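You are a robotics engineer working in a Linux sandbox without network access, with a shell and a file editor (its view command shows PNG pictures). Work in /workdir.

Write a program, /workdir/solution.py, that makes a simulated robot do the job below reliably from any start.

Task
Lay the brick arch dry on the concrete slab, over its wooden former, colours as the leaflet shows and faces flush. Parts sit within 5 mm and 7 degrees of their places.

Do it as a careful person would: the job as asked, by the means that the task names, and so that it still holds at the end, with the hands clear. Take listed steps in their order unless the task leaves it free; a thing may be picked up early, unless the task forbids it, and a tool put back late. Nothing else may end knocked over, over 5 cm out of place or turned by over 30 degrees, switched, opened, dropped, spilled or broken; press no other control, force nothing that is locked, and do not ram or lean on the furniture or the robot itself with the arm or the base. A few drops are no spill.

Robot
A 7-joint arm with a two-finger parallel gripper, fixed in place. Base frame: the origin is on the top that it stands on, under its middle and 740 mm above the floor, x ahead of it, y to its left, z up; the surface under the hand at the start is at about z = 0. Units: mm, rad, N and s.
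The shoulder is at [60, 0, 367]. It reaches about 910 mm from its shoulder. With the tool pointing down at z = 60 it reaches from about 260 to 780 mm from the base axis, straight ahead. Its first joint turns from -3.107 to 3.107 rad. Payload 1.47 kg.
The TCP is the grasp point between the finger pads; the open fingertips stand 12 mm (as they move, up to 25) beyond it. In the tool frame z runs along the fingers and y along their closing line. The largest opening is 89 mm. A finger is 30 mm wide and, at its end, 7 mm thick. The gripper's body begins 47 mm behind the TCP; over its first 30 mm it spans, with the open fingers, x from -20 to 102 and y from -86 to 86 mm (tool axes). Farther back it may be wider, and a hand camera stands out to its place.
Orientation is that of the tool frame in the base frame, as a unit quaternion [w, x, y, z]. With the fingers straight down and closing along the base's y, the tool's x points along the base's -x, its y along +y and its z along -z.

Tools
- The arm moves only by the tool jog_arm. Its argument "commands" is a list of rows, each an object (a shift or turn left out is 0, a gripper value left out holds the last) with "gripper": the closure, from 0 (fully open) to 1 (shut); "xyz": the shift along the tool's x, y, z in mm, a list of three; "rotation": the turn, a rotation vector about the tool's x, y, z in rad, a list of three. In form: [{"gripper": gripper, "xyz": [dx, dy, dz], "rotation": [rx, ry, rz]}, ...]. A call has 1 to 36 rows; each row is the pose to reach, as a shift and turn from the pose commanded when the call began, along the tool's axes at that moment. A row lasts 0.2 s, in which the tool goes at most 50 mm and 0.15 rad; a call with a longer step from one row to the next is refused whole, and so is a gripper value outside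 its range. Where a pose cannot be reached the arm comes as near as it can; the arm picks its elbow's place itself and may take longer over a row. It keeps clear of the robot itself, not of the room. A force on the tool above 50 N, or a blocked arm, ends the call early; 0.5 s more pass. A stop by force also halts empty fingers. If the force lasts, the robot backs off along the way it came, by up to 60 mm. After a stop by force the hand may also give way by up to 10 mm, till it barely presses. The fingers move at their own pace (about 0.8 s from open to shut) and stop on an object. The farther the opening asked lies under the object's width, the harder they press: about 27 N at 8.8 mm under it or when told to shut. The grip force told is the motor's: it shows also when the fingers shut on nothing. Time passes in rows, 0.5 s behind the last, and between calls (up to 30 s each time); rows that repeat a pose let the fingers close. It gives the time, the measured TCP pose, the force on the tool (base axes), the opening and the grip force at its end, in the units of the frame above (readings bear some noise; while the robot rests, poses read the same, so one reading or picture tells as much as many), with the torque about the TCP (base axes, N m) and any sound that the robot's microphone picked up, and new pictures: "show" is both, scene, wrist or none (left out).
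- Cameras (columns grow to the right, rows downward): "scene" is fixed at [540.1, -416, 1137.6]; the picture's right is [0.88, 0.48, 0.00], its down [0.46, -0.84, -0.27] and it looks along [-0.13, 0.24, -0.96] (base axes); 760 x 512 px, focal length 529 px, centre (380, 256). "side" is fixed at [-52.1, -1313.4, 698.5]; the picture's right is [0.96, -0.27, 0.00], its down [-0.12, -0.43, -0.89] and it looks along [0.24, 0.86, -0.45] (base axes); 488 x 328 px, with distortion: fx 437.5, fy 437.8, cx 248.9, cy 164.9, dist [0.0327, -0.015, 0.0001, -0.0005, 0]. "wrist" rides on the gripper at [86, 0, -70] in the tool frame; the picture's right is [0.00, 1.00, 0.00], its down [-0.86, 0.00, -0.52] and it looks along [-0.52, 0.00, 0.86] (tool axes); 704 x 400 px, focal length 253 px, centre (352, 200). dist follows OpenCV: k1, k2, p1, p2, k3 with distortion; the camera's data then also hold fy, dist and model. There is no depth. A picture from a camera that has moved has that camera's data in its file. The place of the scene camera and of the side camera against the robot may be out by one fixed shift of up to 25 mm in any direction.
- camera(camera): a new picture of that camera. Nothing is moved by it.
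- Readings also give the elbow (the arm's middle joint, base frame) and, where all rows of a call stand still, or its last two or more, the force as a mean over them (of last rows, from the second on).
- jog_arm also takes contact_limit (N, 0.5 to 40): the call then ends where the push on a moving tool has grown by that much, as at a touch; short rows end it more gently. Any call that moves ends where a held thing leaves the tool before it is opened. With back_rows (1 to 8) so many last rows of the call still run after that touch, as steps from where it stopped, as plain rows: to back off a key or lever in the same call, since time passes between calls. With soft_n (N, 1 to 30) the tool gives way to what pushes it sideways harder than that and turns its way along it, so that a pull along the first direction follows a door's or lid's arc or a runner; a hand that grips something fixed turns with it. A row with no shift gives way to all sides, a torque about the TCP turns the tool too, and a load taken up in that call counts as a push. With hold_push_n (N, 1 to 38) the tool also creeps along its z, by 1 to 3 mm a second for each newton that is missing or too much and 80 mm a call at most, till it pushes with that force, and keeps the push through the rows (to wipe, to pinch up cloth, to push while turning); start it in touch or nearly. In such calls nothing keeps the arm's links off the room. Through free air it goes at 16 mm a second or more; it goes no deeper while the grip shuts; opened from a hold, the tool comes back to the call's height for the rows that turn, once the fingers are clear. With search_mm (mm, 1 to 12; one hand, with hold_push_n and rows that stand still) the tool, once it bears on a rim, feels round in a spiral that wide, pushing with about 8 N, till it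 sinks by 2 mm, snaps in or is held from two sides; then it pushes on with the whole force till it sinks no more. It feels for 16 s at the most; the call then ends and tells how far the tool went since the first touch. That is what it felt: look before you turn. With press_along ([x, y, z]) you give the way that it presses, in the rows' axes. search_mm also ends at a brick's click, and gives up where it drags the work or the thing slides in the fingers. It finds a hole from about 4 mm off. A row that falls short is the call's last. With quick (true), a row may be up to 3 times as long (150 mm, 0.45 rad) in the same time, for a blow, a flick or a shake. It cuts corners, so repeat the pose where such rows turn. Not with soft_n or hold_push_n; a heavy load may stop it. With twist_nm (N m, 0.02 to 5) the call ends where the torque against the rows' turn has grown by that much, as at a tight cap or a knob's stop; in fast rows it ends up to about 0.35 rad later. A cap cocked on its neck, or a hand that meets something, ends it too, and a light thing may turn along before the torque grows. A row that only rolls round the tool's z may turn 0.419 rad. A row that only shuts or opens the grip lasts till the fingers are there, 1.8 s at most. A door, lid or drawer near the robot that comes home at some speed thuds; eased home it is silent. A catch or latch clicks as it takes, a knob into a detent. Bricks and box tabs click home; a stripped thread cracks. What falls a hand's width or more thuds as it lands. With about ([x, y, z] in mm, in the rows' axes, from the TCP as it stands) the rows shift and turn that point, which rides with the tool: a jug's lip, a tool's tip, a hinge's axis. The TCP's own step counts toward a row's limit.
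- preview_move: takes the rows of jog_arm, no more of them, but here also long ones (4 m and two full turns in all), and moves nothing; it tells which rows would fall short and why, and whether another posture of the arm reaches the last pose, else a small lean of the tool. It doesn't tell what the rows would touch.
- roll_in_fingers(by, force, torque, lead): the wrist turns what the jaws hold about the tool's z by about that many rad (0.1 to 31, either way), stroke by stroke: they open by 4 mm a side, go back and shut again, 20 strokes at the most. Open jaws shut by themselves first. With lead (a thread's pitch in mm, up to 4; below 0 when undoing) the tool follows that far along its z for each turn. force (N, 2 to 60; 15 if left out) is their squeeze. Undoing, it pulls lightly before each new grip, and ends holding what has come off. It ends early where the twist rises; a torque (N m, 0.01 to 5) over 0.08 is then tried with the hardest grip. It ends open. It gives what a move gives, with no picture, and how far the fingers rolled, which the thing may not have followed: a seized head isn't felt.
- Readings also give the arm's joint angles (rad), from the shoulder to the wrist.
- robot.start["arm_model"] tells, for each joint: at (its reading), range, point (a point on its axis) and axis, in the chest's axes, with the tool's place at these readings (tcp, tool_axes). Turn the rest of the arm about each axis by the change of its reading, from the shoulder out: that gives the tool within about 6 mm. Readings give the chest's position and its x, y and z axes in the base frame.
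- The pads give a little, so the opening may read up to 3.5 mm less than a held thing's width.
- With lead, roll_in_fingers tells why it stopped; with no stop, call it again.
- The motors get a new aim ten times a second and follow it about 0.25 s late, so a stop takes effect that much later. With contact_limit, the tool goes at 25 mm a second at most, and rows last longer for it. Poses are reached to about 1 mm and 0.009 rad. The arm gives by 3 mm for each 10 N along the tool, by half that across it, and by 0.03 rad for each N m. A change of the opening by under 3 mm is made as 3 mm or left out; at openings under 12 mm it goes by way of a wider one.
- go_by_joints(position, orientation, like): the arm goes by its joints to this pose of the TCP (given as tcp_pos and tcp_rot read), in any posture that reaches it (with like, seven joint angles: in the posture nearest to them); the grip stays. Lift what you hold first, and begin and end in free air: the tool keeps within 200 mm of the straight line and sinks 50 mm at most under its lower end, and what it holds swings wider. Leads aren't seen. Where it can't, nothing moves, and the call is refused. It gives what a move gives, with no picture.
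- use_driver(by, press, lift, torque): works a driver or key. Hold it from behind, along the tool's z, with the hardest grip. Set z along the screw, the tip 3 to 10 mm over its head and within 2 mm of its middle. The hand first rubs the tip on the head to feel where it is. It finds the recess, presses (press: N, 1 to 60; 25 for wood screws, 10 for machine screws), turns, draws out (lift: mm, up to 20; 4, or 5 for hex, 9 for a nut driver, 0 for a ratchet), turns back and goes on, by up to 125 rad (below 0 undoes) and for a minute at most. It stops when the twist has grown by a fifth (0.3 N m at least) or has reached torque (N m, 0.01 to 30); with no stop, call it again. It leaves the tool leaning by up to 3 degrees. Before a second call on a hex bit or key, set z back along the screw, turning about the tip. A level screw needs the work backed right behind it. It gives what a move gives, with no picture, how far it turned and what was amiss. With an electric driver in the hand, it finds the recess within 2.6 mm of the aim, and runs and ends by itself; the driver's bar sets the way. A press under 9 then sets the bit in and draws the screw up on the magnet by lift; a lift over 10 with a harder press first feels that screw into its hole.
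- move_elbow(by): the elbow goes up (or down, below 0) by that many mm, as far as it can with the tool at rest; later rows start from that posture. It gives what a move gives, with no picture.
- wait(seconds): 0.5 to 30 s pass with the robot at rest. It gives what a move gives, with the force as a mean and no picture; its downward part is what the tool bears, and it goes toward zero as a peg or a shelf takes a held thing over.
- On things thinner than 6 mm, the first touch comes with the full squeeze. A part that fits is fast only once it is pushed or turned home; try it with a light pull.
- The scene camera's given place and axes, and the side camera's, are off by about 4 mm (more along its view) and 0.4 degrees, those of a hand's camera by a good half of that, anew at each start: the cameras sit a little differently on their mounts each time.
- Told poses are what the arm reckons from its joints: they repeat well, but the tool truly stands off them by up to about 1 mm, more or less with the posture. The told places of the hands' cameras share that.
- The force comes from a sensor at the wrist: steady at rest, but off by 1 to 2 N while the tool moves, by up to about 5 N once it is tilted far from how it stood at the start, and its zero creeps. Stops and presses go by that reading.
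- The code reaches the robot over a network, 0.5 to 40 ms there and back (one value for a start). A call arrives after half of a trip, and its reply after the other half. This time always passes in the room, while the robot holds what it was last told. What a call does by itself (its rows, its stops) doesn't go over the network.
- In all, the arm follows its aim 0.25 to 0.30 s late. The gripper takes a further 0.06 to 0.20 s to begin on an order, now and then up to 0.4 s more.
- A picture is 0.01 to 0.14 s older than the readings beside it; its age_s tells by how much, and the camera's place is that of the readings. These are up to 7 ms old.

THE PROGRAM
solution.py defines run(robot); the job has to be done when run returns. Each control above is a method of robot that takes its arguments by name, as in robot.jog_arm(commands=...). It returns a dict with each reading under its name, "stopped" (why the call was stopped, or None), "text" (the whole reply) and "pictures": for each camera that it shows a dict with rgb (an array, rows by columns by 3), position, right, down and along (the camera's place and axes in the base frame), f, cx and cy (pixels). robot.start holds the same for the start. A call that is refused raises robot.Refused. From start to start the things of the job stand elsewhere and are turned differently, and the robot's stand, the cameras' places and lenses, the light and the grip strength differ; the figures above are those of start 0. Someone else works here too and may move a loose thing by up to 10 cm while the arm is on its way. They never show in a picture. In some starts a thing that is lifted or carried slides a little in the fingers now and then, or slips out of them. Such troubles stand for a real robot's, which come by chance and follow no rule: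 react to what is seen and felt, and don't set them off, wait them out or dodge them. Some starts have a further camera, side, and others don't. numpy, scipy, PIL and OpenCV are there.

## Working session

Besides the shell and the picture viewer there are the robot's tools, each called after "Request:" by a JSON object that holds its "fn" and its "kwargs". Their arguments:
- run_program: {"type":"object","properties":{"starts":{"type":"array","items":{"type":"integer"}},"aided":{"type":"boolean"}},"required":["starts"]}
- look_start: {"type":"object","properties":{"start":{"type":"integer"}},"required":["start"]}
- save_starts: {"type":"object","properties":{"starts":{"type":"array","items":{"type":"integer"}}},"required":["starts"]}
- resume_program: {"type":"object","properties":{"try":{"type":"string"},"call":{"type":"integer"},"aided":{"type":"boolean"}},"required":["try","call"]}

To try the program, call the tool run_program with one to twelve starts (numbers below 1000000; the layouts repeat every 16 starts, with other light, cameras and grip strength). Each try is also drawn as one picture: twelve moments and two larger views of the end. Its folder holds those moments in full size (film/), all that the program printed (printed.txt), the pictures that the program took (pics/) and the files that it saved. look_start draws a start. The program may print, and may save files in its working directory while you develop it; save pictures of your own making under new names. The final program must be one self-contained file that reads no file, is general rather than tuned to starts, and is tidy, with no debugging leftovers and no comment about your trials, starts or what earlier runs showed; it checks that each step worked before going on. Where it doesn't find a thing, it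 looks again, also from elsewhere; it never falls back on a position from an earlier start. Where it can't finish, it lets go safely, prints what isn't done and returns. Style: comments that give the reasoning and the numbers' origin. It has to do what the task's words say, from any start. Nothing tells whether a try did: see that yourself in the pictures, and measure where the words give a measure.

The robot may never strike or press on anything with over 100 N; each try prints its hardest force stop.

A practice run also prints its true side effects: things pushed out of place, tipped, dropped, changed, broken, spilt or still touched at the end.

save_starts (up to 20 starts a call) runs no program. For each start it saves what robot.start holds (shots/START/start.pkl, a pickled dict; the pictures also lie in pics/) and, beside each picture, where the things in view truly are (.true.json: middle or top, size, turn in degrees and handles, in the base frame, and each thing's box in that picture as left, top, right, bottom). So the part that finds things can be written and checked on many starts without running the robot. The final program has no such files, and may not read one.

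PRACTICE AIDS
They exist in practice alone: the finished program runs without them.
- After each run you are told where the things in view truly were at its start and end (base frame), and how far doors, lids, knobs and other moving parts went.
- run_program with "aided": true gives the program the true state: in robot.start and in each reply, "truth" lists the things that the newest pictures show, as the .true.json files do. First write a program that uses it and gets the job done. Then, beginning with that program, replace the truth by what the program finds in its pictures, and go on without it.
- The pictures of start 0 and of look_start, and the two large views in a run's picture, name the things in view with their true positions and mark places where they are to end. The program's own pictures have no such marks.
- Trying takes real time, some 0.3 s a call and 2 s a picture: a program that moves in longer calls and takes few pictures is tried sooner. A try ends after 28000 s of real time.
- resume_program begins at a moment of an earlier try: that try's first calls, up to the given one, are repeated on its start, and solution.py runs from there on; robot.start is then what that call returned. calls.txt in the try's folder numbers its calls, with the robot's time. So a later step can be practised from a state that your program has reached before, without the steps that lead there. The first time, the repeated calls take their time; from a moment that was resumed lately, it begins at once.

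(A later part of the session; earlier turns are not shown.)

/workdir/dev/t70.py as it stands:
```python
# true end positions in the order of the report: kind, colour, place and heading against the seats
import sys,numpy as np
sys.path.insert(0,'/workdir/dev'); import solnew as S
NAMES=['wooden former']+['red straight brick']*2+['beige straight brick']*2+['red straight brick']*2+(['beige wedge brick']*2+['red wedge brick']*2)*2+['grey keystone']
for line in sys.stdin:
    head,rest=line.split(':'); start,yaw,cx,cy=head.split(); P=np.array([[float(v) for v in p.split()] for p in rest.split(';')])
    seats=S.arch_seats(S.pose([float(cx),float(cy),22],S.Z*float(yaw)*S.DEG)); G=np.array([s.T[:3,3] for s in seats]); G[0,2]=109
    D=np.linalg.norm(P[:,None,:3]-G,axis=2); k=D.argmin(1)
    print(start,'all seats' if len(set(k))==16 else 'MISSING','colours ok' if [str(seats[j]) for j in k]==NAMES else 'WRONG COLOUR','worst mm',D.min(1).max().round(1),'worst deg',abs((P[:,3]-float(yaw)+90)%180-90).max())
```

```bash
cd /workdir && python3 dev/t70.py <<'EOF'
1725 45 435.3 3.7: 435 4 109 45;349 -83 37 45;348 -83 97 -135;349 -82 67 45;521 90 67 45;521 91 37 -135;521 90 97 45;353 -79 132 45;518 87 132 45;363 -69 171 45;508 77 171 45;381 -50 202 -135;489 58 202 -135;465 33 222 -135;406 -26 222 -135;434 3 239 46
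1726 90 305.7 210: 305 210 109 -90;305 332 97 -90;305 89 97 -90;306 88 67 -90;305 331 67 90;305 89 37 -90;305 332 37 90;304 93 132 90;306 327 132 90;305 107 171 90;305 313 170 90;305 134 202 -90;305 286 202 90;306 250 223 90;306 169 222 90;306 210 239 90
1727 45 364.5 -67: 365 -67 109 45;279 -154 37 -135;451 18 37 45;279 -153 67 -135;450 18 67 45;280 -154 97 -135;450 19 97 45;282 -151 132 45;447 15 132 45;293 -140 170 45;336 -97 222 -135;311 -122 202 -135;419 -14 202 45;437 5 171 45;394 -39 223 45;365 -68 239 -135
1728 45 364.5 -67: 365 -67 109 45;279 -153 37 45;451 19 37 45;279 -152 67 -135;450 19 67 45;279 -152 97 -135;451 19 97 45;283 -149 132 45;448 16 132 45;293 -140 171 45;438 6 171 45;311 -121 202 -135;419 -12 202 -135;394 -38 223 -135;337 -97 223 -135;365 -66 239 45
EOF
P="runs/045_start*/printed.txt runs/046_start*/printed.txt"; echo slips $(cat $P | grep -c slipped) in $(grep -l slipped $P | wc -l) tries; echo empty grasps $(cat $P | grep -c "come to nothing"); cmp solution.py runs/046_start1728/solution.py && echo "solution.py is the version that ran"; grep -n -E "^import|^from" solution.py; grep -n -i -E "#.*(start [0-9]|trial run|earlier run|debug|todo)" solution.py
```

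```text
1725 all seats colours ok worst mm 2.8 worst deg 1.0
1726 all seats colours ok worst mm 1.9 worst deg 0.0
1727 all seats colours ok worst mm 2.0 worst deg 0.0
1728 all seats colours ok worst mm 1.8 worst deg 0.0
slips 19 in 8 tries
empty grasps 2
solution.py is the version that ran
9:import contextlib
10:import copy
11:import functools
12:import itertools
14:import cv2
15:import numpy as np
16:from scipy.spatial import ConvexHull
17:from scipy.spatial.transform import Rotation
```

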